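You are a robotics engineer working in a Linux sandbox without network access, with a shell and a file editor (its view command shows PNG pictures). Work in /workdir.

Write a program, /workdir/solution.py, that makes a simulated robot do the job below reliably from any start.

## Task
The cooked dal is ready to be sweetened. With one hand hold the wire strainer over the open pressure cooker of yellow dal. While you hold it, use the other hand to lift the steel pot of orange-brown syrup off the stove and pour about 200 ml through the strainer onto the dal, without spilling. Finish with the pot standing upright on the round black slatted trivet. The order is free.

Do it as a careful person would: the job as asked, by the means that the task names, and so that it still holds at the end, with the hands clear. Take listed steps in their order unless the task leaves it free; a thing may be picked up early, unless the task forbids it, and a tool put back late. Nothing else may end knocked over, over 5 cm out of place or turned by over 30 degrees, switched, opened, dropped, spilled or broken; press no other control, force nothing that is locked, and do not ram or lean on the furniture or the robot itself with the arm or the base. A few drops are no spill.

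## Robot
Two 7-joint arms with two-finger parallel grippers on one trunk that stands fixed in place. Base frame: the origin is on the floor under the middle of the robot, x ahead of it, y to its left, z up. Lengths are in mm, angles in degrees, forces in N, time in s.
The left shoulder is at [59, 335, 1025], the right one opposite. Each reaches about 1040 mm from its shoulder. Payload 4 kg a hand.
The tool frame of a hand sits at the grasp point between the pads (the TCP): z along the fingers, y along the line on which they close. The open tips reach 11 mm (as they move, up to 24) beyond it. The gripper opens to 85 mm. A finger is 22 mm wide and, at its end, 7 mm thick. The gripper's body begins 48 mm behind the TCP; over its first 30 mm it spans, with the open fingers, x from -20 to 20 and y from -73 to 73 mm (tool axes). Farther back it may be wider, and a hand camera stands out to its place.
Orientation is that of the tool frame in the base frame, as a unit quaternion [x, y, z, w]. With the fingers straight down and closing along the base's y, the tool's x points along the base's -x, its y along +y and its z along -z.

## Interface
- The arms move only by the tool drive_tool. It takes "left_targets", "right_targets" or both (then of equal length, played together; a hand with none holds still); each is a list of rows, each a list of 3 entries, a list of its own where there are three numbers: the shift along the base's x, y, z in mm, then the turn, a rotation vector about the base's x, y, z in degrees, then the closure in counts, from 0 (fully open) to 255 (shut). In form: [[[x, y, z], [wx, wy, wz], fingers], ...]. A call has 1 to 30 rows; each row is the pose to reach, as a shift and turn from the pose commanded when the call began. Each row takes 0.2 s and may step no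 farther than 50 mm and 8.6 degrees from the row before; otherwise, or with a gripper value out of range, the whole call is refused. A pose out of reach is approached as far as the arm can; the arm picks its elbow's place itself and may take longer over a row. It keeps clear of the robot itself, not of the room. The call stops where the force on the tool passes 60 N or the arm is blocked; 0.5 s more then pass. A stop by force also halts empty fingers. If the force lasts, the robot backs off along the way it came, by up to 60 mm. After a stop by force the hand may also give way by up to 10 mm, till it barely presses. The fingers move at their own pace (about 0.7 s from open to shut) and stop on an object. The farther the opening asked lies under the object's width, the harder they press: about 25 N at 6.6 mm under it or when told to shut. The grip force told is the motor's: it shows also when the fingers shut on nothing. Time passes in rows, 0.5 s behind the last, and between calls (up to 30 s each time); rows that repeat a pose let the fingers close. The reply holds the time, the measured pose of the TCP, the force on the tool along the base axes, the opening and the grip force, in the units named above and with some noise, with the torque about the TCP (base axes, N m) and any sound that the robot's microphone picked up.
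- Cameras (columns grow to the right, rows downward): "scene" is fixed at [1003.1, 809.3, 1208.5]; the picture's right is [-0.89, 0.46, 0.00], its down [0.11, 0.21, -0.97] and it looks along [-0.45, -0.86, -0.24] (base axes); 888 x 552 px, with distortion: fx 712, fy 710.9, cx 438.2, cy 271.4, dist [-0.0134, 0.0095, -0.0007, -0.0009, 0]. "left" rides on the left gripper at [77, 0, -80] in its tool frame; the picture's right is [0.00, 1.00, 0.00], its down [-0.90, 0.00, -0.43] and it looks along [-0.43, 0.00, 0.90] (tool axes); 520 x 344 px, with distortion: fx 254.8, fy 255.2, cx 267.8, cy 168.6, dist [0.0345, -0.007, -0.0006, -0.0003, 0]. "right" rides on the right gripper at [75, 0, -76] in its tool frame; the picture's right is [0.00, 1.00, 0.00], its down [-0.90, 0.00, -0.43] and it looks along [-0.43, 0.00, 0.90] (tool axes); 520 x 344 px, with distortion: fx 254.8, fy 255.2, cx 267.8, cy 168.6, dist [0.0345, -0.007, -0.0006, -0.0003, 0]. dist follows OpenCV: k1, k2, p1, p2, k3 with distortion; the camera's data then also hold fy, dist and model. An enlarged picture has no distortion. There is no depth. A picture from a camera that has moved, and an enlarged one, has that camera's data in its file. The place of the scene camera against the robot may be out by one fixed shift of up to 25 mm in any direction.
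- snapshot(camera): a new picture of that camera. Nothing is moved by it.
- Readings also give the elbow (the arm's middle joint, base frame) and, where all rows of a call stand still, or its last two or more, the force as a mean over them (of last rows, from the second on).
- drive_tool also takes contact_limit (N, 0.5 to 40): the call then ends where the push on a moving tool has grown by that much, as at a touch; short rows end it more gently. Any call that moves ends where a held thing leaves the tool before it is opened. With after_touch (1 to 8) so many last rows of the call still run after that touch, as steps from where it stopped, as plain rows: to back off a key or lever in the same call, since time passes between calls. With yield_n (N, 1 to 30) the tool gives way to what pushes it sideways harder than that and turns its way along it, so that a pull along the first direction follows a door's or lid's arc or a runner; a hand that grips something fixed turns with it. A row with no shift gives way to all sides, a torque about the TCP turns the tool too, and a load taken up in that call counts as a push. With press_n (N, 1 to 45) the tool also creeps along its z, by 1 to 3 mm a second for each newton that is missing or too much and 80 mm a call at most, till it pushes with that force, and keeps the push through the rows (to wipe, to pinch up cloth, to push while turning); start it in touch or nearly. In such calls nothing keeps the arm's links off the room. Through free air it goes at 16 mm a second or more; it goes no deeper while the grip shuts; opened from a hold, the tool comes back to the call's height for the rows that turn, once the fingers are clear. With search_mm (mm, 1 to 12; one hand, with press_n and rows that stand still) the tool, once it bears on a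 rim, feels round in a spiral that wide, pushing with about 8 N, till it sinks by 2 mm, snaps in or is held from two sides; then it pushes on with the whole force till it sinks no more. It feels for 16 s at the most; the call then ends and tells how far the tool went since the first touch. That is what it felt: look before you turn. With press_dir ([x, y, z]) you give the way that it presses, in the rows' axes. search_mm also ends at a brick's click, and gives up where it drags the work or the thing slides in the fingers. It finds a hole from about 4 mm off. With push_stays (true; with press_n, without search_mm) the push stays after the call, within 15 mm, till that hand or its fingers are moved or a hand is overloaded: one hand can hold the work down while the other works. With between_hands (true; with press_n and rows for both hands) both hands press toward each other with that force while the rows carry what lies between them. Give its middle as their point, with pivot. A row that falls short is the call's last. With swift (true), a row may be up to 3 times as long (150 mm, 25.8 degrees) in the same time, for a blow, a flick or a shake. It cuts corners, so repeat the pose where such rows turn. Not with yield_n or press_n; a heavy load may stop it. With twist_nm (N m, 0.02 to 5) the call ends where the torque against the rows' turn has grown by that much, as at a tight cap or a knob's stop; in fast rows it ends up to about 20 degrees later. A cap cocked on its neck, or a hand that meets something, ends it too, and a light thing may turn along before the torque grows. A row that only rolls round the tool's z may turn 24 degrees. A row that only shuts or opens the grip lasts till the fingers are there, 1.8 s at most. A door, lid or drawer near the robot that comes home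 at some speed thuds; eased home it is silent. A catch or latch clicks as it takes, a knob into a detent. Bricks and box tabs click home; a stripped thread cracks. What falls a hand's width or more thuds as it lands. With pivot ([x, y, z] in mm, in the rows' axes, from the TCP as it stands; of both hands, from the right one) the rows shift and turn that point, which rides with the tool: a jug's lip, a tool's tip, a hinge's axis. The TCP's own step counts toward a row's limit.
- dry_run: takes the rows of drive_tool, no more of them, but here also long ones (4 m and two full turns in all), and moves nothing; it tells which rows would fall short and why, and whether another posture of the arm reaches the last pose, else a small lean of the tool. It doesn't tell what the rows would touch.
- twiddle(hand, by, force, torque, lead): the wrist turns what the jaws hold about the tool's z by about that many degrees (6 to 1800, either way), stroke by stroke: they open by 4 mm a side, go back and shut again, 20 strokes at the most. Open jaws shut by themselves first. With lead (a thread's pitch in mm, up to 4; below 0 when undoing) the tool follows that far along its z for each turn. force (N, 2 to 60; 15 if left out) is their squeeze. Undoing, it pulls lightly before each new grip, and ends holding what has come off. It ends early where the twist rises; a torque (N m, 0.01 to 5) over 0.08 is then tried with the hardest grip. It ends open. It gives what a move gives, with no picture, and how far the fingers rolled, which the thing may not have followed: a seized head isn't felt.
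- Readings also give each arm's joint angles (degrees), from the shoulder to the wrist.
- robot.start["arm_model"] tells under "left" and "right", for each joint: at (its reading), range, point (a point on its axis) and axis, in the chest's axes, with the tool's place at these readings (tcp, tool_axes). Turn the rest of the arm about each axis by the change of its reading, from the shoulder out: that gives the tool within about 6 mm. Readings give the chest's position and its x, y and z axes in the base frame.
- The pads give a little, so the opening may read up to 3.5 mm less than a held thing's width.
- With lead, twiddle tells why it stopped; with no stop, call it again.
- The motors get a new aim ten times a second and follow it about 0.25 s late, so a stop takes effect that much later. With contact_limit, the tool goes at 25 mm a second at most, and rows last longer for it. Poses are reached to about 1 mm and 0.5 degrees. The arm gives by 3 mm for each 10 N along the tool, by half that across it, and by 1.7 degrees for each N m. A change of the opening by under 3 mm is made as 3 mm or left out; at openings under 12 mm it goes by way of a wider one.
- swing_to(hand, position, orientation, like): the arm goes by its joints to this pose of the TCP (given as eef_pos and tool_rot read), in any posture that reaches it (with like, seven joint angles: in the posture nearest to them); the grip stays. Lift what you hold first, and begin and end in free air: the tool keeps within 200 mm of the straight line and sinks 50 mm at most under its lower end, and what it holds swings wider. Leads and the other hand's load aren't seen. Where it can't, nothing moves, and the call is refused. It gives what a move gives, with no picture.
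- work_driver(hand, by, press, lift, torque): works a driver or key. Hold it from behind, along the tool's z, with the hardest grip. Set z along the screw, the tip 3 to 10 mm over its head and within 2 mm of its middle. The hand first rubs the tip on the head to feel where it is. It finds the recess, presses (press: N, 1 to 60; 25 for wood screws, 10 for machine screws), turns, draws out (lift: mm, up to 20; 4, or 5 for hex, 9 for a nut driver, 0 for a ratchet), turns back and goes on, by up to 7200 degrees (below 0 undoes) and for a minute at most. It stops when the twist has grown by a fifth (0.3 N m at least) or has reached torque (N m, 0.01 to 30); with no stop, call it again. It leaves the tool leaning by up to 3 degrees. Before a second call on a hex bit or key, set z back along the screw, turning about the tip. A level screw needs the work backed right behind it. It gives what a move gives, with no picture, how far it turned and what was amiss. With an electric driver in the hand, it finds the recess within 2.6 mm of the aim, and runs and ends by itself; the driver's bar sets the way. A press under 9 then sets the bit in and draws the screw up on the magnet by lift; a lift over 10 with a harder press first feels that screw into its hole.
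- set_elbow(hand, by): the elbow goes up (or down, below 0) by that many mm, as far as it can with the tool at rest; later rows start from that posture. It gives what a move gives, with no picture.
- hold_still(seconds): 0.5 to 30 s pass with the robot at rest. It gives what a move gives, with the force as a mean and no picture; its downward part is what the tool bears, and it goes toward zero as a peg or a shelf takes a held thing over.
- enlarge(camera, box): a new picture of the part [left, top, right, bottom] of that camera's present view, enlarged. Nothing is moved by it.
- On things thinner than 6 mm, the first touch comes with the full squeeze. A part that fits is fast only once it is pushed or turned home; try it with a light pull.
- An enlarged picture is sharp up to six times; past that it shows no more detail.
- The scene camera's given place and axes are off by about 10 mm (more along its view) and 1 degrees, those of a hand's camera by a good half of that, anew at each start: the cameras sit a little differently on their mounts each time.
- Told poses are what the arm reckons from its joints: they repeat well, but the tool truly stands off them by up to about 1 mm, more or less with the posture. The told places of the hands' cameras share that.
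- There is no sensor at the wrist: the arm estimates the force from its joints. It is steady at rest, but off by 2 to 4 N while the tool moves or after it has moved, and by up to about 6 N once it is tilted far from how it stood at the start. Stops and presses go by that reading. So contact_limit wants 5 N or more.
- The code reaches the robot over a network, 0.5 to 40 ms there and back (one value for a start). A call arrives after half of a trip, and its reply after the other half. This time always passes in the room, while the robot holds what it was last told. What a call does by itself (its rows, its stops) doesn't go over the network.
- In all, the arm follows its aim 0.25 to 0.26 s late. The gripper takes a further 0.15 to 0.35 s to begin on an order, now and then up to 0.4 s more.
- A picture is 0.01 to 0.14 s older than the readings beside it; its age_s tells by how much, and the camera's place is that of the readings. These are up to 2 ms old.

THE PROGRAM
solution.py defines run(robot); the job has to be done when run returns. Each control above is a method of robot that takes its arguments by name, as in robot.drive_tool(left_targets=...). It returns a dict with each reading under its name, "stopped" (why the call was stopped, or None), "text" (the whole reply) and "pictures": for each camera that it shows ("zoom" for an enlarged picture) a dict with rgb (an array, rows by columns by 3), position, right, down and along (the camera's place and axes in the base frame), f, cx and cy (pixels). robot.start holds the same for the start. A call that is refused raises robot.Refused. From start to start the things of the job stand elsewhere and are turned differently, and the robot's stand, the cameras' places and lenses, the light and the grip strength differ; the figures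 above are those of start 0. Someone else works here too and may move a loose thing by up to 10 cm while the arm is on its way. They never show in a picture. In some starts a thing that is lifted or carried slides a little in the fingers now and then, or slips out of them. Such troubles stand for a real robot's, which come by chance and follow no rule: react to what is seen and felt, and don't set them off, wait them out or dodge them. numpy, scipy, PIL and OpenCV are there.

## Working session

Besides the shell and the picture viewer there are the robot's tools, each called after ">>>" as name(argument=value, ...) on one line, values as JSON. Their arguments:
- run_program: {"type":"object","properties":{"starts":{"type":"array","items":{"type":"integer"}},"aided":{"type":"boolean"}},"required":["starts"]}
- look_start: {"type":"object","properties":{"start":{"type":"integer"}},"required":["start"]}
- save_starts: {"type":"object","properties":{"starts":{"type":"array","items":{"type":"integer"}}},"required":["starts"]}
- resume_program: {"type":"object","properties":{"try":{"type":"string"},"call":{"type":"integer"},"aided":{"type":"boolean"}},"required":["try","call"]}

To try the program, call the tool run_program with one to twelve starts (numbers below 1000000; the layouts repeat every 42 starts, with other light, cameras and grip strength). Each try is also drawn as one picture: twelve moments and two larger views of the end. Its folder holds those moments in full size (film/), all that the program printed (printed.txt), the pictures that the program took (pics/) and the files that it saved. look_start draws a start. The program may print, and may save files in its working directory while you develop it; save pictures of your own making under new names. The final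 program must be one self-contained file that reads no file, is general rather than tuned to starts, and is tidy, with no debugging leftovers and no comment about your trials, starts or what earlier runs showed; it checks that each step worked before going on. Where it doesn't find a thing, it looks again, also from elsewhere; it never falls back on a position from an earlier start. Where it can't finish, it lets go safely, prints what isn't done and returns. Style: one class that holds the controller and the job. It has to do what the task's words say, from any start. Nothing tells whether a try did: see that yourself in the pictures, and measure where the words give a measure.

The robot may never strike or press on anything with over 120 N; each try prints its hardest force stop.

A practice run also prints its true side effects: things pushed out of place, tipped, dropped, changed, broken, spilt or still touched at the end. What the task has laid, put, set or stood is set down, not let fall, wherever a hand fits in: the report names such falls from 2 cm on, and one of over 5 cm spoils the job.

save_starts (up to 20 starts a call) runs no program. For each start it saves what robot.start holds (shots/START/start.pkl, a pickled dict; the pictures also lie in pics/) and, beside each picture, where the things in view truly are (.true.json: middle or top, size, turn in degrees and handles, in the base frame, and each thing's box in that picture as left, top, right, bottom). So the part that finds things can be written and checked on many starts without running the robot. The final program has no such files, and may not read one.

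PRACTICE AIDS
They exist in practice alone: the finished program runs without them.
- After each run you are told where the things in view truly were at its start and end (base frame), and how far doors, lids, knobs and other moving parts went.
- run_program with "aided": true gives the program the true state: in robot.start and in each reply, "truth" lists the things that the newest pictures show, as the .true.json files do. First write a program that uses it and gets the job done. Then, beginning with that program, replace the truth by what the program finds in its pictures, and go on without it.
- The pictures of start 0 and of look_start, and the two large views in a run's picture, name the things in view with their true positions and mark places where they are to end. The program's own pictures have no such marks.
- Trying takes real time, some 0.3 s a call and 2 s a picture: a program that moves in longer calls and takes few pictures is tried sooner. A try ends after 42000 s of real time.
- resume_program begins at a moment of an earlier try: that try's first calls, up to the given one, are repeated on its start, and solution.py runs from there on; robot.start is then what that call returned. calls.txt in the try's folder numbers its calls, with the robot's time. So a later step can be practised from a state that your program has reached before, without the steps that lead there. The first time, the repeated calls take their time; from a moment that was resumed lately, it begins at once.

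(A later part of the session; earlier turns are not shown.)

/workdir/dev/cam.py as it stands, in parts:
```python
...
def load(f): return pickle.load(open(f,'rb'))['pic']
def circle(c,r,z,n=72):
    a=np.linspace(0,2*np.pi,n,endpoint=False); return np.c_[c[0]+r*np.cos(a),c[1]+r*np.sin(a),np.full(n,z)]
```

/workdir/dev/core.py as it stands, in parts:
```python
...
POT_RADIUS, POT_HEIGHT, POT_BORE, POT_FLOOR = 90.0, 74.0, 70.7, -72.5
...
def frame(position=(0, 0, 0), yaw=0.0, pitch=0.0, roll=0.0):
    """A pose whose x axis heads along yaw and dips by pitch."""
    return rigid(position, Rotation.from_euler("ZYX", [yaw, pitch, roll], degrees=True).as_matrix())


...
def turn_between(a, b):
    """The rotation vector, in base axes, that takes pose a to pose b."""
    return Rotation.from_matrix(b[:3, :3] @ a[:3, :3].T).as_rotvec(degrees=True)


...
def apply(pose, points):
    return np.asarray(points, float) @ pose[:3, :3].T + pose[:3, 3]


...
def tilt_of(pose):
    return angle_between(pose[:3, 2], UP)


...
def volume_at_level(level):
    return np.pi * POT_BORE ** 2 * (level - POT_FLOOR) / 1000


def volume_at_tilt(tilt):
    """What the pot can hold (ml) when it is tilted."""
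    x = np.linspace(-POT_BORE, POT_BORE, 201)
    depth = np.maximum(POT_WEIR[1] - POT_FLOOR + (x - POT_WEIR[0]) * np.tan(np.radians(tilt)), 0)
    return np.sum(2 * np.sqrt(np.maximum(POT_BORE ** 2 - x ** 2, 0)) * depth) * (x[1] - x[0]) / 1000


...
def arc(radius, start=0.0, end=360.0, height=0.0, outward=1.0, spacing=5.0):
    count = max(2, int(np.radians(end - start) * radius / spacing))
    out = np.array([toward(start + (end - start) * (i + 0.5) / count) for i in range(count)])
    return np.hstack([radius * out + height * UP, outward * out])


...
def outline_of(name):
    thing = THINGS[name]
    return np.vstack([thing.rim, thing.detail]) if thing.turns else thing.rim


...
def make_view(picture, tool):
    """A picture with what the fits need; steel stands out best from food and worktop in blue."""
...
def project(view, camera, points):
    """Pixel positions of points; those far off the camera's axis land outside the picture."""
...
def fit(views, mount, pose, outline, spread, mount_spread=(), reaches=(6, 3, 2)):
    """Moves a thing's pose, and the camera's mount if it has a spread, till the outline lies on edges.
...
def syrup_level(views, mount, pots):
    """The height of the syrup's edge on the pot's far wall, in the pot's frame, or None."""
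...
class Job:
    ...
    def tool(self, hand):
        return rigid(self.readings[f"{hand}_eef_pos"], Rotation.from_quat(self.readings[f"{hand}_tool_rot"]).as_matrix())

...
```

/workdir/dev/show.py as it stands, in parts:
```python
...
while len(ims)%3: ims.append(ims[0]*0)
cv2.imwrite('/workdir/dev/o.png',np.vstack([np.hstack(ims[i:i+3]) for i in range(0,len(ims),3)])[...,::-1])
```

View /workdir/runs/013_start20/film.png

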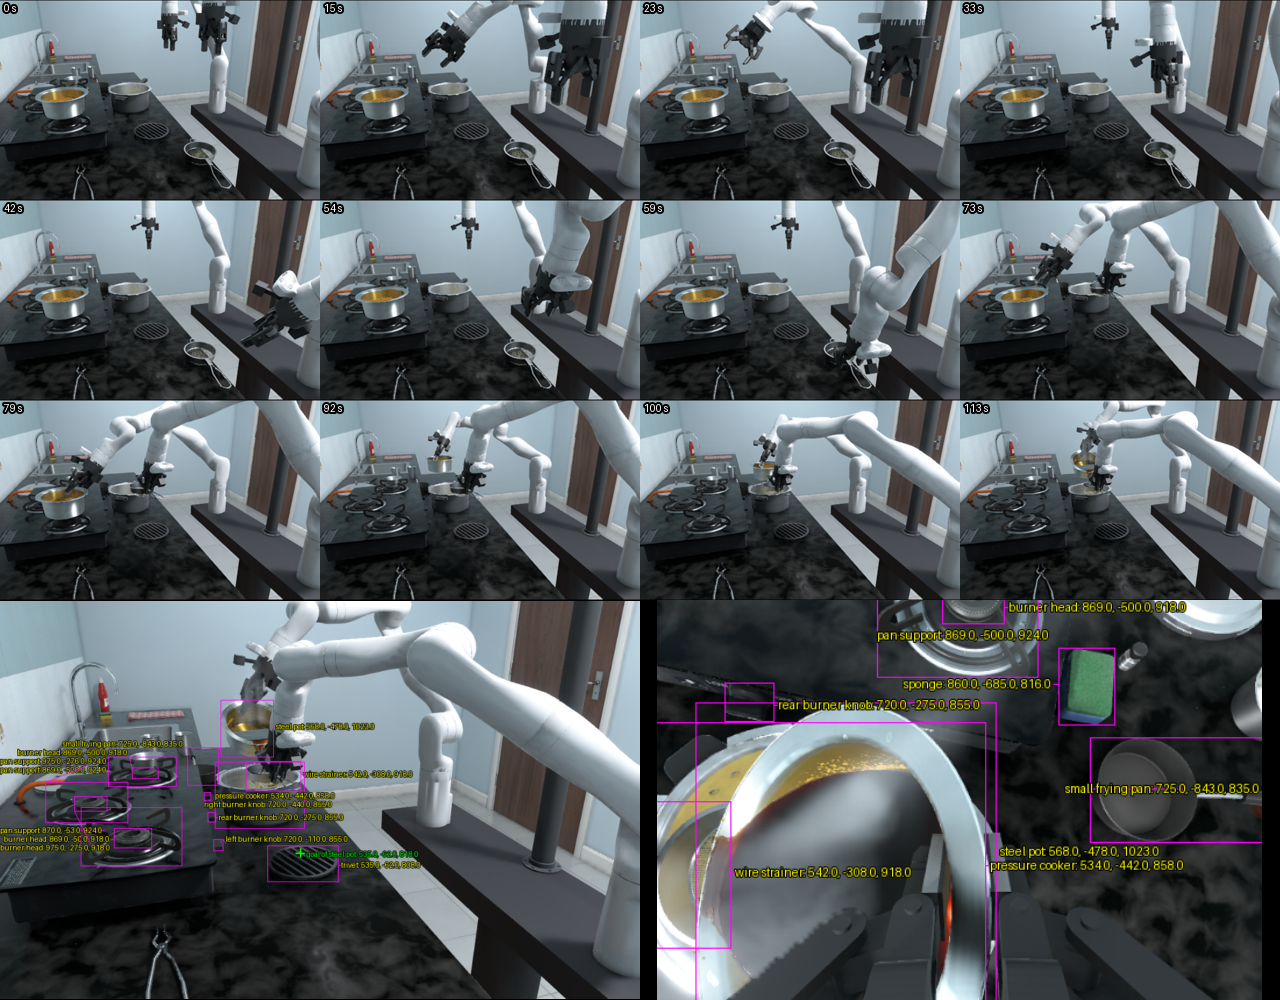

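```bash
cd /workdir; cat > dev/pp.py <<'E'
import sys,glob,pickle,cv2,numpy as np
ims=[]
for pat in sys.argv[1:]:
    for f in sorted(glob.glob('runs/'+pat)):
        d=pickle.load(open(f,'rb')); im=np.asarray(d['pic']['rgb']); im=cv2.resize(im,(660,int(660*im.shape[0]/im.shape[1])),interpolation=cv2.INTER_CUBIC)
        c=np.zeros((440,660,3),np.uint8); c[:min(440,im.shape[0])]=im[:440]; cv2.putText(c,f.split('/',1)[1],(4,14),0,.5,(255,255,0),1); ims.append(c)
n=2 if len(ims)<=6 else 3
while len(ims)%n: ims.append(ims[0]*0)
cv2.imwrite('dev/o.png',np.vstack([np.hstack(ims[i:i+n]) for i in range(0,len(ims),n)])[...,::-1])
E
python3 dev/pp.py '013_start20/p_*'; ls runs/013_start20/pics runs/013_start20/film
```

```text
runs/013_start20/film:
00_0s.png
01_15s.png
02_23s.png
03_33s.png
04_42s.png
05_54s.png
06_59s.png
07_73s.png
08_79s.png
09_92s.png
10_100s.png
11_113s.png

runs/013_start20/pics:
068_right.json
068_right.png
071_right.json
071_right.png
072_zoom.json
072_zoom.png
074_right.json
074_right.png
075_zoom.json
075_zoom.png
076_left.json
076_left.png
079_right.json
079_right.png
080_zoom.json
080_zoom.png
082_right.json
082_right.png
083_zoom.json
083_zoom.png
```

View /workdir/dev/o.png

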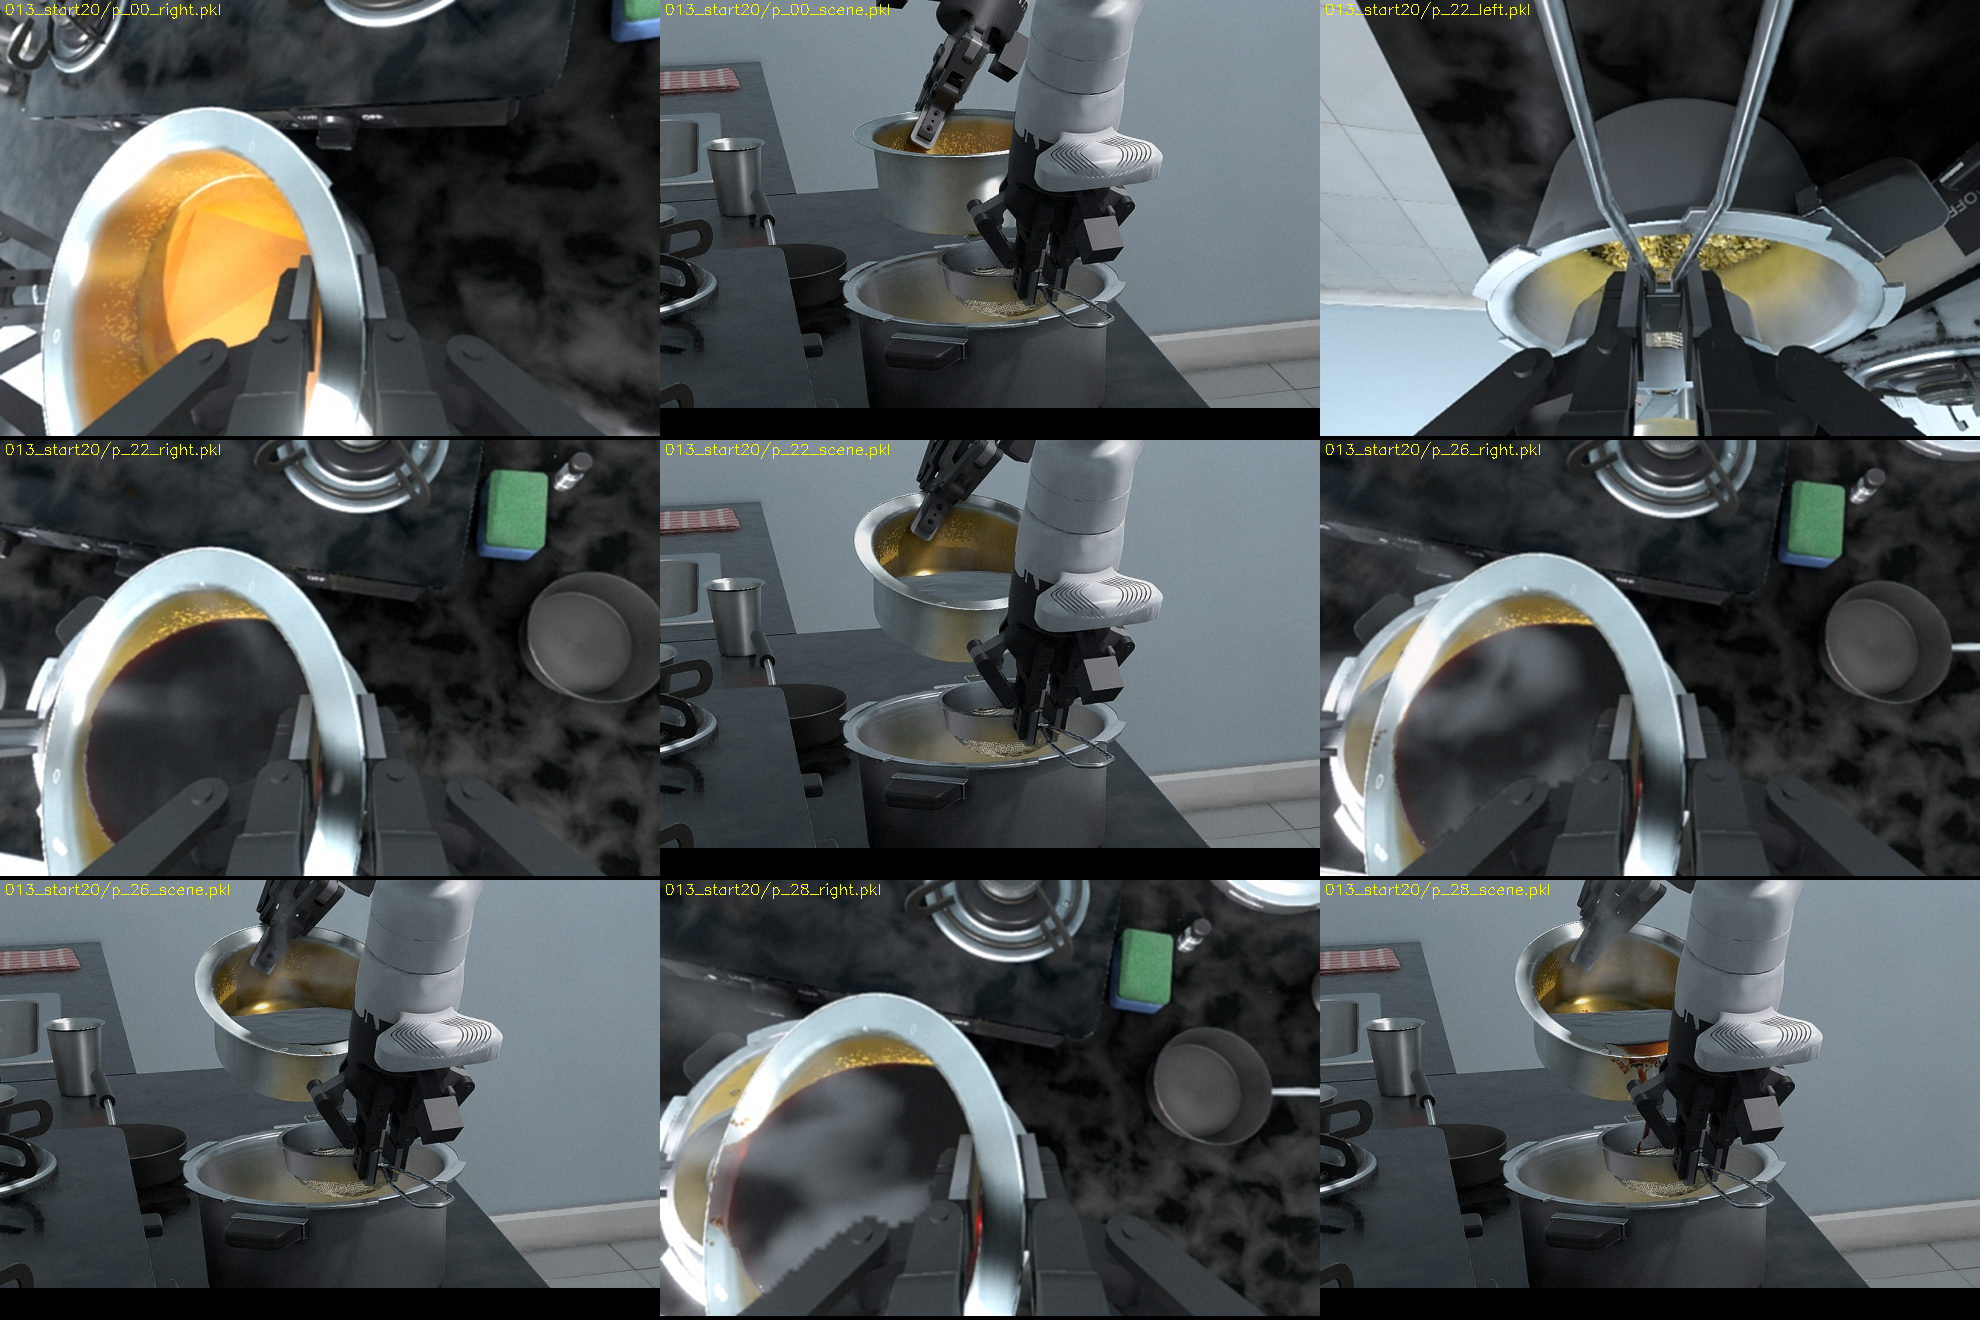

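```bash
cd /workdir; python3 - <<'E'
import pickle,cv2,numpy as np
a=pickle.load(open('runs/013_start20/p_28_scene.pkl','rb'))['pic']['rgb']; print(a.shape)
b=cv2.imread('runs/013_start20/film/11_113s.png')[...,::-1]; print(b.shape)
A=cv2.resize(a[100:460,230:650],None,fx=2.4,fy=2.4,interpolation=cv2.INTER_CUBIC)
h,w=b.shape[:2]
B=cv2.resize(b[int(.27*h):int(.53*h),int(.31*w):int(.50*w)],(A.shape[1],A.shape[0]),interpolation=cv2.INTER_CUBIC)
o=np.hstack([A,B]).astype(np.float32); o=(o/255)**0.7*255
cv2.imwrite('dev/o.png',o[...,::-1].astype(np.uint8))
E
```

```text
(549, 888, 3)
(400, 640, 3)
```

View /workdir/dev/o.png

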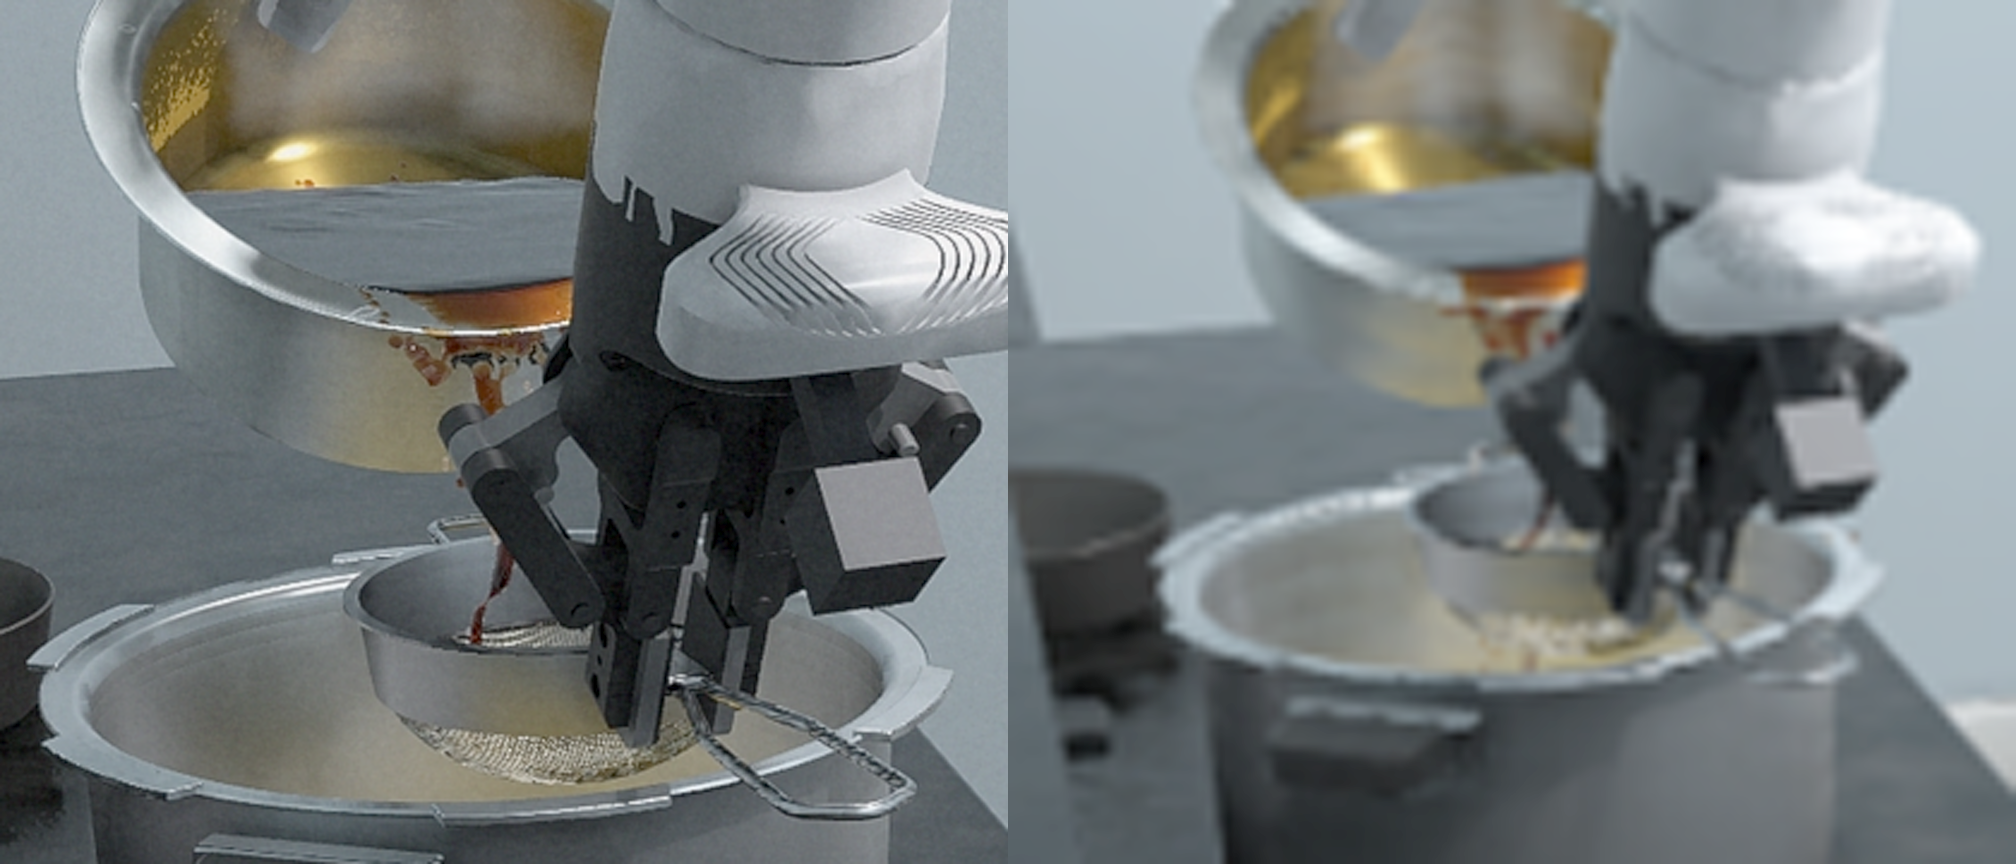

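```bash
cd /workdir
cat > dev/l1.py <<'E'
import sys,pickle; sys.path.insert(0,'dev')
from core import *
np.set_printoptions(precision=2,suppress=True,linewidth=200)
ims=[]
for tag in ('00','22','26','28'):
    d=pickle.load(open(f'runs/013_start20/p_{tag}_right.pkl','rb')); v=make_view(d['pic'],d['tool']); m=d['mount']
    pot0=d['tool']@d['held']['pot']
    pot,_,sh=fit([v],m,pot0,outline_of('pot'),(8,8,8,4,4,0),reaches=(10,6,3,2))
    dd=inv(pot0)@pot
    l=syrup_level([v],m,[pot]); print(tag,'tilt',round(tilt_of(pot),2),round(tilt_of(pot0),2),dd[:3,3],turn_between(np.eye(4),dd),'share',round(sh,2),'level',l,volume_at_level(l) if l else None, 'cam in pot',apply(inv(pot),(v.tool@m)[:3,3]))
    im=cv2.resize(v.rgb,None,fx=3,fy=3,interpolation=cv2.INTER_CUBIC).copy(); cam=v.tool@m
    def dr(P,c):
        for u in project(v,cam,P): cv2.circle(im,(int(u[0]*3+1),int(u[1]*3+1)),1,c,-1)
    dr(apply(pot,outline_of('pot')[:,:3]),(0,255,0))
    if l:
        wall=arc(POT_BORE,spacing=4)[:,:3]; wall[:,2]=-(wall@pot[2,:3])/pot[2,2]+l; dr(apply(pot,wall),(255,0,255))
    dr(apply(pot,arc(POT_BORE,height=POT_FLOOR)[:,:3]),(0,255,255))
    ims.append(im[200:,:980])
cv2.imwrite('dev/o.png',np.vstack([np.hstack(ims[:2]),np.hstack(ims[2:])])[...,::-1])
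E
python3 dev/l1.py
```

```text
00 tilt 1.91 0.21 [ 0.54  0.09 -4.14] [-0.06  2.07 -0.  ] share 0.93 level -35.999999999999915 573.167510401036 cam in pot [-128.43  -19.18   91.24]
22 tilt 24.06 22.04 [ 0.45  0.1  -4.15] [-0.1   2.01 -0.  ] share 0.92 level -41.7999999999999 482.08883751539247 cam in pot [-128.25  -19.25   91.38]
26 tilt 23.94 25.9 [ 1.56  0.33 -0.87] [ 1.59 -2.01 -0.  ] share 0.7 level -46.199999999999875 412.9946718780078 cam in pot [-122.73  -16.69   97.44]
28 tilt 25.45 28.1 [1.04 0.55 1.53] [ 2.24 -2.72  0.  ] share 0.56 level -48.99999999999987 369.0256573814901 cam in pot [-121.1   -15.89   96.73]
```

View /workdir/dev/o.png

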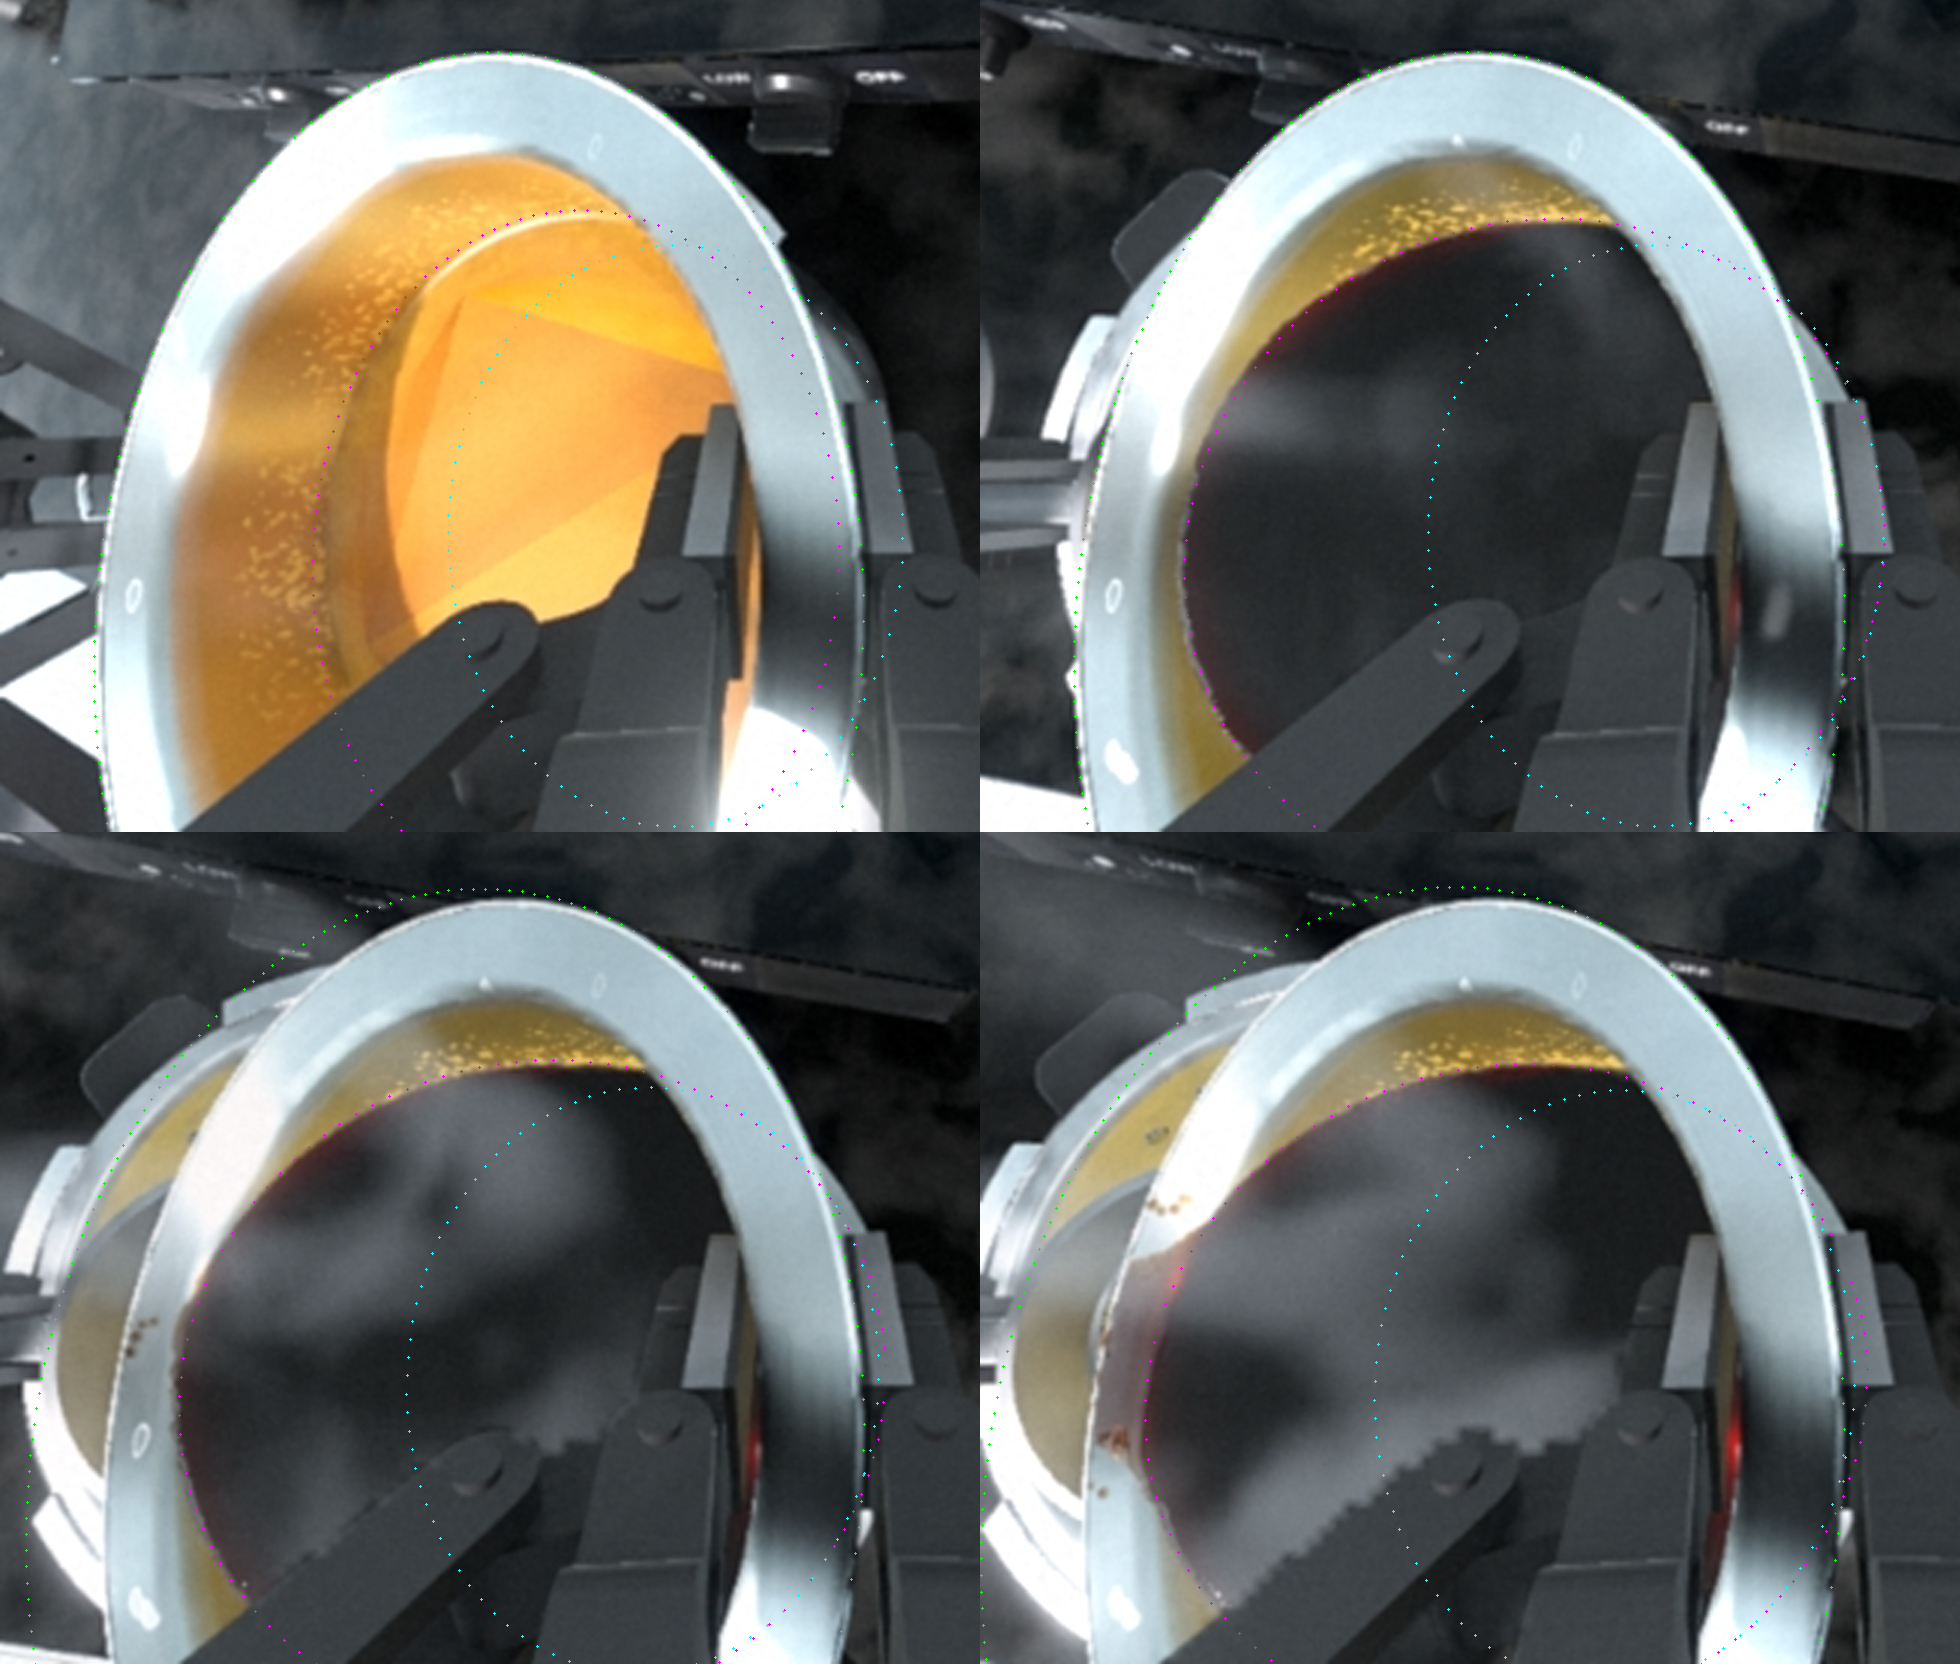

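```bash
cd /workdir; cat > dev/l1.py <<'E'
import sys,pickle; sys.path.insert(0,'dev')
from core import *
np.set_printoptions(precision=2,suppress=True,linewidth=200)
ims=[]
for f in ('012_start20/'+x for x in sorted(__import__('os').listdir('runs/012_start20')) if x.endswith('r_check_seat.pkl')): print(f)
fs=['013_start20/v053_r_check_seat.pkl']+[f'013_start20/p_{tag}_right.pkl' for tag in ('00','22','26','28')]
for f in fs:
    d=pickle.load(open('runs/'+f,'rb')); v=make_view(d['pic'],d['tool']); m=d['mount']
    pot0=d['tool']@d['held']['pot']; best=None
    for p in range(-3,13,3):
        g=pot0@frame((-85,0,-10))@frame(pitch=p)@frame((85,0,10))
        pot,_,sh=fit([v],m,g,outline_of('pot'),(8,8,8,4,4,0),reaches=(5,3,2))
        if best is None or sh>best[1]: best=pot,sh
    pot,sh=best
    dd=inv(pot0)@pot
    l=syrup_level([v],m,[pot]); print(f,'tilt',round(tilt_of(pot),2),round(tilt_of(pot0),2),dd[:3,3],turn_between(np.eye(4),dd),'share',round(sh,2),'level',l,volume_at_level(l) if l else None, 'hold',volume_at_tilt(tilt_of(pot)))
    im=cv2.resize(v.rgb,None,fx=3,fy=3,interpolation=cv2.INTER_CUBIC).copy(); cam=v.tool@m
    def dr(P,c):
        for u in project(v,cam,P): cv2.circle(im,(int(u[0]*3+1),int(u[1]*3+1)),1,c,-1)
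    dr(apply(pot,outline_of('pot')[:,:3]),(0,255,0))
    if l:
        wall=arc(POT_BORE,spacing=4)[:,:3]; wall[:,2]=-(wall@pot[2,:3])/pot[2,2]+l; dr(apply(pot,wall),(255,0,255))
    ims.append(im[200:,:980])
ims=ims[-2:]
cv2.imwrite('dev/o.png',np.hstack(ims)[...,::-1])
E
python3 dev/l1.py; cat runs/012_start20/printed.txt | tail -22; cat runs/013_start20/pics/082_right.json | head -c 600
```

```text
012_start20/v047_r_check_seat.pkl
013_start20/v053_r_check_seat.pkl tilt 0.19 0.18 [ 0.32 -0.27 -0.44] [-0.07 -0.21 -0.  ] share 0.92 level -40.1999999999999 507.2139886562597 hold 1087.2982599701593
013_start20/p_00_right.pkl tilt 1.92 0.21 [ 0.56  0.07 -4.15] [-0.05  2.08  0.  ] share 0.93 level -35.999999999999915 573.167510401036 hold 1053.0997725117902
013_start20/p_22_right.pkl tilt 24.1 22.04 [ 0.43  0.11 -4.11] [-0.09  2.06  0.  ] share 0.92 level -41.7999999999999 482.08883751539247 hold 585.4402405075211
013_start20/p_26_right.pkl tilt 28.66 25.9 [ 0.39  1.12 -5.1 ] [ 1.74  2.71 -0.05] share 0.92 level -41.7999999999999 482.08883751539247 hold 476.44826843706386
013_start20/p_28_right.pkl tilt 30.81 28.1 [ 0.4   1.13 -5.13] [ 1.7   2.68 -0.04] share 0.92 level -42.79999999999989 466.38561805235054 hold 429.5525885570749
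[13 t23 r56] cal [-1.4 -0.8 -3.6] [-0.1  0.4  0.4] | pot err [ 1.6 -1.2  0.3] yaw 0 tilt 0.1/0
   syrup 488
[15 t26 r65] find | cook err [ 1.  -1.2 -0.5] yaw -0 tilt 0.0/0
[26 t46 r114] cal [-1.3  1.3 -1.9] [-0.2 -0.1  0.2] | stra err [ 0.6  0.8 -0.3] yaw 1 tilt 0.6/0
[26 t46 r114] MARK survey
[30 t56 r137] still True share 0.92 | stra err [ 0.2  0.2 -0.3] yaw 0 tilt 0.1/0
[33 t59 r148] still True share 0.75 | stra err [ 0.1 -2.   0. ] yaw 0 tilt 0.1/0
[36 t63 r159] seat moved [-0.1  0.  -0. ] [ 0.  -0.3  0. ] w 13.6 | stra err [ 0.6  0.1 -0. ] yaw 1 tilt 0.2/0
[36 t63 r159] MARK take_strainer
[41 t75 r198] still True share 0.81 | pot err [ 1.5 -1.3  0.1] yaw 0 tilt 0.0/0
[44 t79 r207] still True share 0.92 | pot err [ 1.4 -0.9  0.3] yaw 0 tilt 0.0/0
[47 t84 r231] seat moved [0.6 1.  1.4] [ 0.4 -1.1 -0. ] w 15.2 | pot err [ 1.7 -0.8 -2.2] yaw 0 tilt 0.9/1
[47 t84 r231] MARK take_pot
[51 t95 r277] seat moved [ 0.2  0.  -0.2] [-0.   0.1  0. ] w 13.6 | stra err [ 0.3  0.3 -1. ] yaw 0 tilt 0.1/0
[51 t95 r277] still True share 0.60 | cook err [0.5 1.6 0.1] yaw 0 tilt 0.0/0
[52 t97 r284] MARK line_up
[ 551.8 -364.3  942.5] 100 100
{"position": [598.1, -521.1, 1192.1], "right": [0.176, -0.9826, 0.0593], "down": [-0.9675, -0.1837, -0.1741], "along": [0.1819, -0.0267, -0.9829], "f": 254.8, "cx": 267.8, "cy": 168.6, "fy": 255.2, "dist": [0.0345, -0.007, -0.0006, -0.0003, 0], "model": "radial", "age_s": 0.014}
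```

View /workdir/dev/o.png

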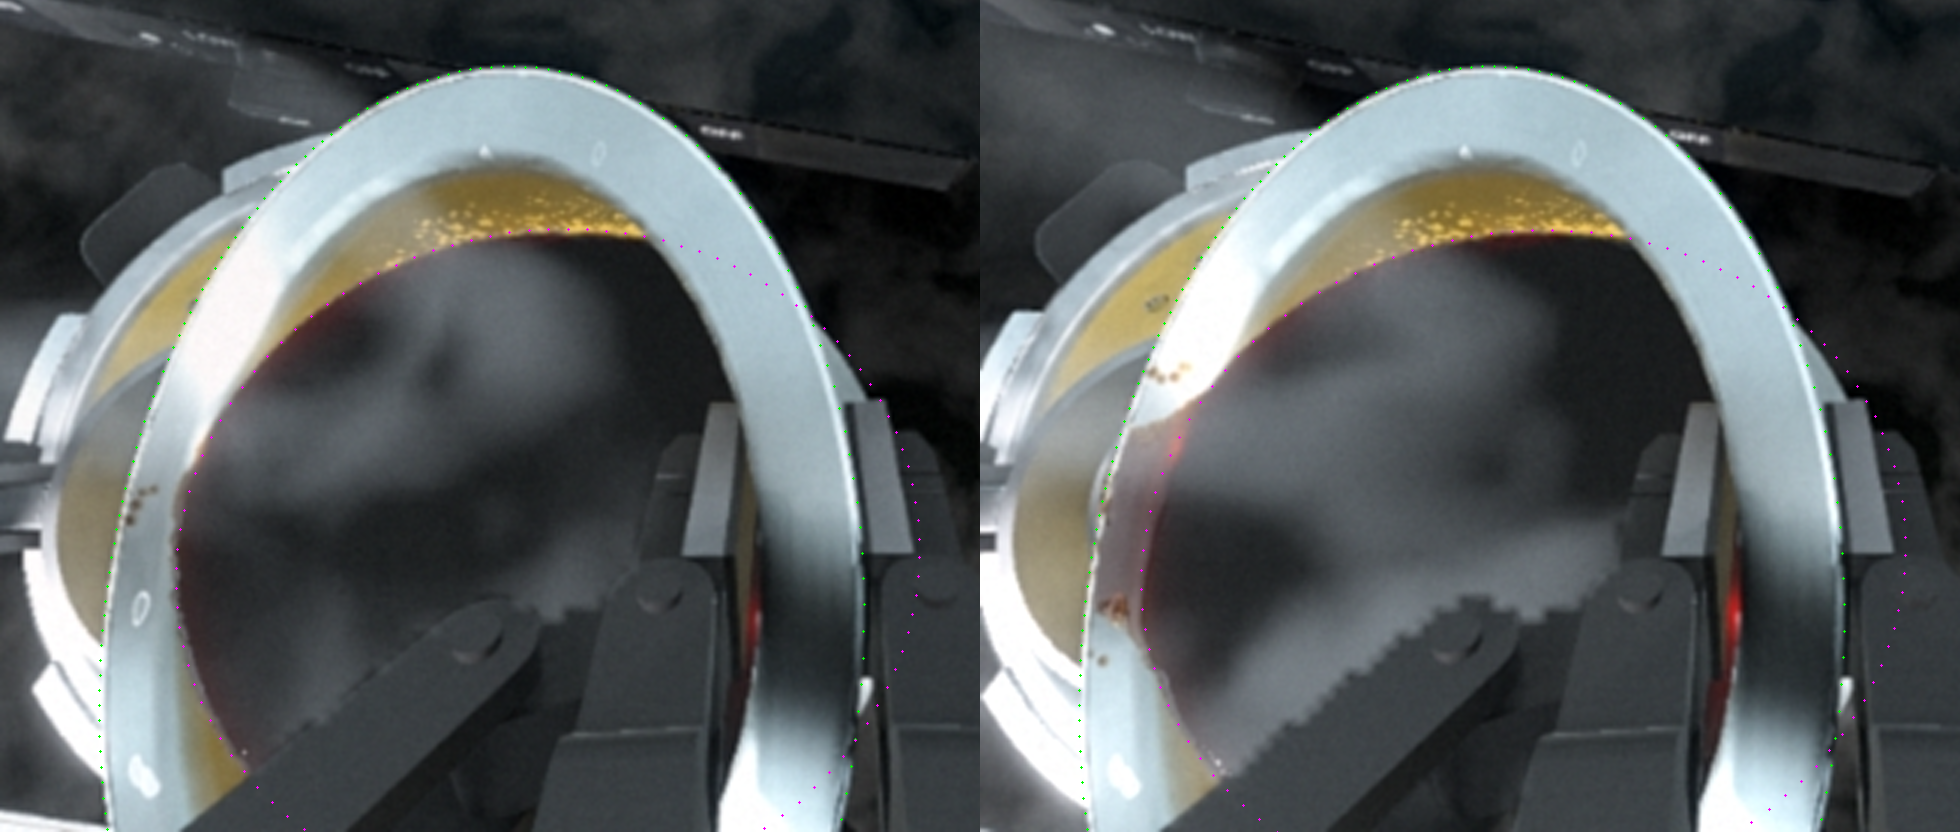

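```bash
cd /workdir
tail -5 runs/012_start0/trace.txt; tail -6 runs/012_start34/trace.txt; tail -4 runs/012_start2/trace.txt; ls runs/012_start0 | head -40; cat dev/vt.py dev/p1.py dev/show.py
```

```text
31 drive l take_strainer>take>reach_for>move>drive n4 t52.5 real2.3 p[502.9 233.3 894.9] q[ -4  49 -57  92  57  87  28] w55.1 g0.1 F[-0.9 -1.1  1.7] 
32 drive l take>reach_for><genexpr>>feel_toward>drive n6 t54.9 real3.9 p[503.6 250.8 853.5] q[ -6  52 -56  95  60  82  25] w55.1 g0.0 F[-1.2  0.   0.4] 
33 snaps l take_strainer>take>reach_for>look>look n0 t0.0 real3.1 p[0] q[0] wNone gNone F[0] 
34 drive l _run_code>steps>take_strainer>take>set_fingers n4 t57.1 real3.2 p[503.7 250.8 853.6] q[ -6  52 -56  95  60  82  25] w13.5 g24.5 F[-1.3 -0.1  0.6] 
35 drive l _run_code>steps>take_strainer>move>drive n4 t58.4 real2.8 p[503.4 250.9 873.5] q[ -6  50 -56  94  58  84  26] w0.0 g18.5 F[ 0.  -1.4 -1.5] stopped in row 4 (left hand): the held thing left the tool; the commanded pose is now the measured one
43 drive l take>reach_for><genexpr>>feel_toward>drive n6 t81.1 real3.9 p[485.2 -22.6 834.7] q[ -8  74 -82 122 121  64  97] w55.1 g0.1 F[-0.8  1.2  3.4] 
44 snaps l take_strainer>take>reach_for>look>look n0 t0.0 real6.0 p[0] q[0] wNone gNone F[0] 
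45 drive l _run_code>steps>take_strainer>take>set_fingers n4 t83.7 real4.2 p[485.9 -21.8 834.7] q[ -8  73 -82 122 121  64  97] w13.7 g19.6 F[-0.6  1.1  3. ] 
46 drive l _run_code>steps>take_strainer>move>drive n4 t85.0 real2.6 p[485.3 -22.2 854.9] q[ -9  71 -84 121 117  63  98] w14.1 g19.8 F[0.  0.  0.2] 
47 snaps l take_strainer>check_seat>check_seat>look>look n0 t0.0 real1.5 p[0] q[0] wNone gNone F[0] 
48 drive l take_pot>make_way>lift_to>move>drive n9 t87.0 real5.9 p[485.8 -21.5 970.1] q[-13  59 -96 114  96  64 111] w0.0 g16.2 F[0.  0.5 0.3] stopped in row 7 (left hand): the held thing left the tool; the commanded pose is now the measured one
38 snaps l take>find>find>look>look n0 t0.0 real2.1 p[0] q[0] wNone gNone F[0] 
39 drive l take_strainer>take>reach_for>move>drive n10 t65.6 real7.6 p[ 511.5   80.7 1052.8] q[ 47  51  28  36   3 118  51] w55.2 g0.1 F[ 1.1  0.2 -0.1] 
40 drive l take_strainer>take>reach_for>move>drive n3 t66.5 real2.1 p[ 515.8   79.5 1049.9] q[ 48  52  28  35   5 118  52] w55.2 g0.1 F[ 0.6 -0.2  0.2] 
41 drive l take_strainer>take>reach_for>move>drive n2 t67.5 real2.1 p[ 521.6   79.  1045.5] q[ 50  54  33  34   4 118  57] w55.2 g0.0 F[0.2 0.3 0.1] 
calls.txt
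film
film.png
mark_fail.pkl
mark_survey.pkl
pics
printed.txt
solution.py
trace.txt
v003_r_search.pkl
v005_r_search.pkl
v007_r_calibrate.pkl
v009_r_calibrate.pkl
v011_r_calibrate.pkl
v013_r_calibrate.pkl
v015_r_find.pkl
v018_l_search.pkl
v020_l_calibrate.pkl
v022_l_calibrate.pkl
v024_l_calibrate.pkl
v026_l_calibrate.pkl
v030_l_reach_for.pkl
v033_l_reach_for.pkl
import pickle,time
exec(open('/workdir/dev/core.py').read())
np.set_printoptions(precision=1,suppress=True,linewidth=200)
def truth_pose(T,name):
    key={'pot':'steel pot','cooker':'pressure cooker','strainer':'wire strainer','trivet':'trivet'}[name]
    t=[t for t in T if t['name']==key]
    if not t: return None
    t=t[0]; c=np.array(t['centre'])-{'cooker':64,'strainer':58}.get(name,0)*toward(t['yaw']); c[2]=t['foot_top_z'][1]
    return frame(c,t['yaw'])
def nominal(e):
    c=e['pic']; return np.linalg.inv(e['tool'])@rigid(c['position'],np.column_stack([c['right'],c['down'],c['along']]))
def logs(s):
    L=pickle.load(open(f'/workdir/runs/010_start{s}/log.pkl','rb')); T=sum([e['truth'] for e in L],[])
    return {e['hand'][0]+e['tag']:e for e in L},T
SS=(0,3,8,12,21,31,33,35)
def offline(s):
    import json,glob
    st=pickle.load(open(f'/workdir/shots/{s}/start.pkl','rb')); T=sum([json.load(open(f))['things'] for f in glob.glob(f'/workdir/shots/{s}/pics/*.true.json')],[])
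    j=Job(SimpleNamespace(start=st)); j.place={n:truth_pose(T,n) for n in THINGS}; j.burner=j.place['pot'][:3,3]; return j
exec(open('/workdir/dev/vt.py').read())
for s in range(40):
    j=offline(s); t0=time.time()
    tool,g=j.grip_for_strainer(); lean=angle_between(tool[:3,2],-UP); o=f'{s:2d} str lean {lean:.0f} gap {j.room_gap(placed(tool,HAND[1:])):.0f} tw {j.twist("left",tool):.0f} d {norm(j.outreach("left",tool)[:2]):.0f}'
    j.held['strainer']=inv(g); p=j.plan=j.plan_pour(j.held['strainer']); o+=f' | off {norm(p.ring[:2]-j.place["cooker"][:2,3]):.0f} h {p.handle} psi {p.heading} m {p.margin:.0f}'
    tool,g=j.grip_for_pot(); o+=f' | pot r {norm(j.outreach("right",tool)):.0f} tw {j.twist("right",tool):.0f} z {g[:3,2].round(2).tolist()}'
    j.held['pot']=inv(g); st=j.tool_for('pot',j.staging()); o+=f' stage ease {j.ease("right",st):.0f}'
    sp=j.spot_on_trivet(); t=j.tool_for('pot',sp); o+=f' | tri off {norm(sp[:2,3]-j.place["trivet"][:2,3]):.0f} h {bearing(sp[:3,0]):.0f} gap {j.room_gap(placed(t,HAND)):.0f} ease {j.ease("right",t):.0f} r {norm(j.outreach("right",t)):.0f}'
    print(o,f'{time.time()-t0:.1f}s')
exec(open('/workdir/dev/vt.py').read())
import sys,glob
ims=[]
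for pat in sys.argv[1:]:
  for f in sorted(glob.glob('/workdir/runs/'+pat)):
    e=pickle.load(open(f,'rb')); v=make_view(e['pic'],e['tool']); im=v.rgb.copy(); cam=e['tool']@e['mount']
    for n,p in e['place'].items():
        if n in e['held']:
            if Job.HAND_OF[n]!=e['hand']: continue
            p=e['tool']@e['held'][n]
        uv=project(v,cam,apply(p,outline_of(n)[::2,:3]))
        for u in uv[in_picture(v,uv)]: cv2.circle(im,(int(round(u[0])),int(round(u[1]))),1,(255,0,0),-1)
    im=cv2.resize(im,(520,344)); cv2.putText(im,f.split('/')[-2][4:]+' '+f.split('/')[-1][:-4],(4,16),0,.5,(0,255,0),1); ims.append(im)
while len(ims)%3: ims.append(ims[0]*0)
cv2.imwrite('/workdir/dev/o.png',np.vstack([np.hstack(ims[i:i+3]) for i in range(0,len(ims),3)])[...,::-1])
```

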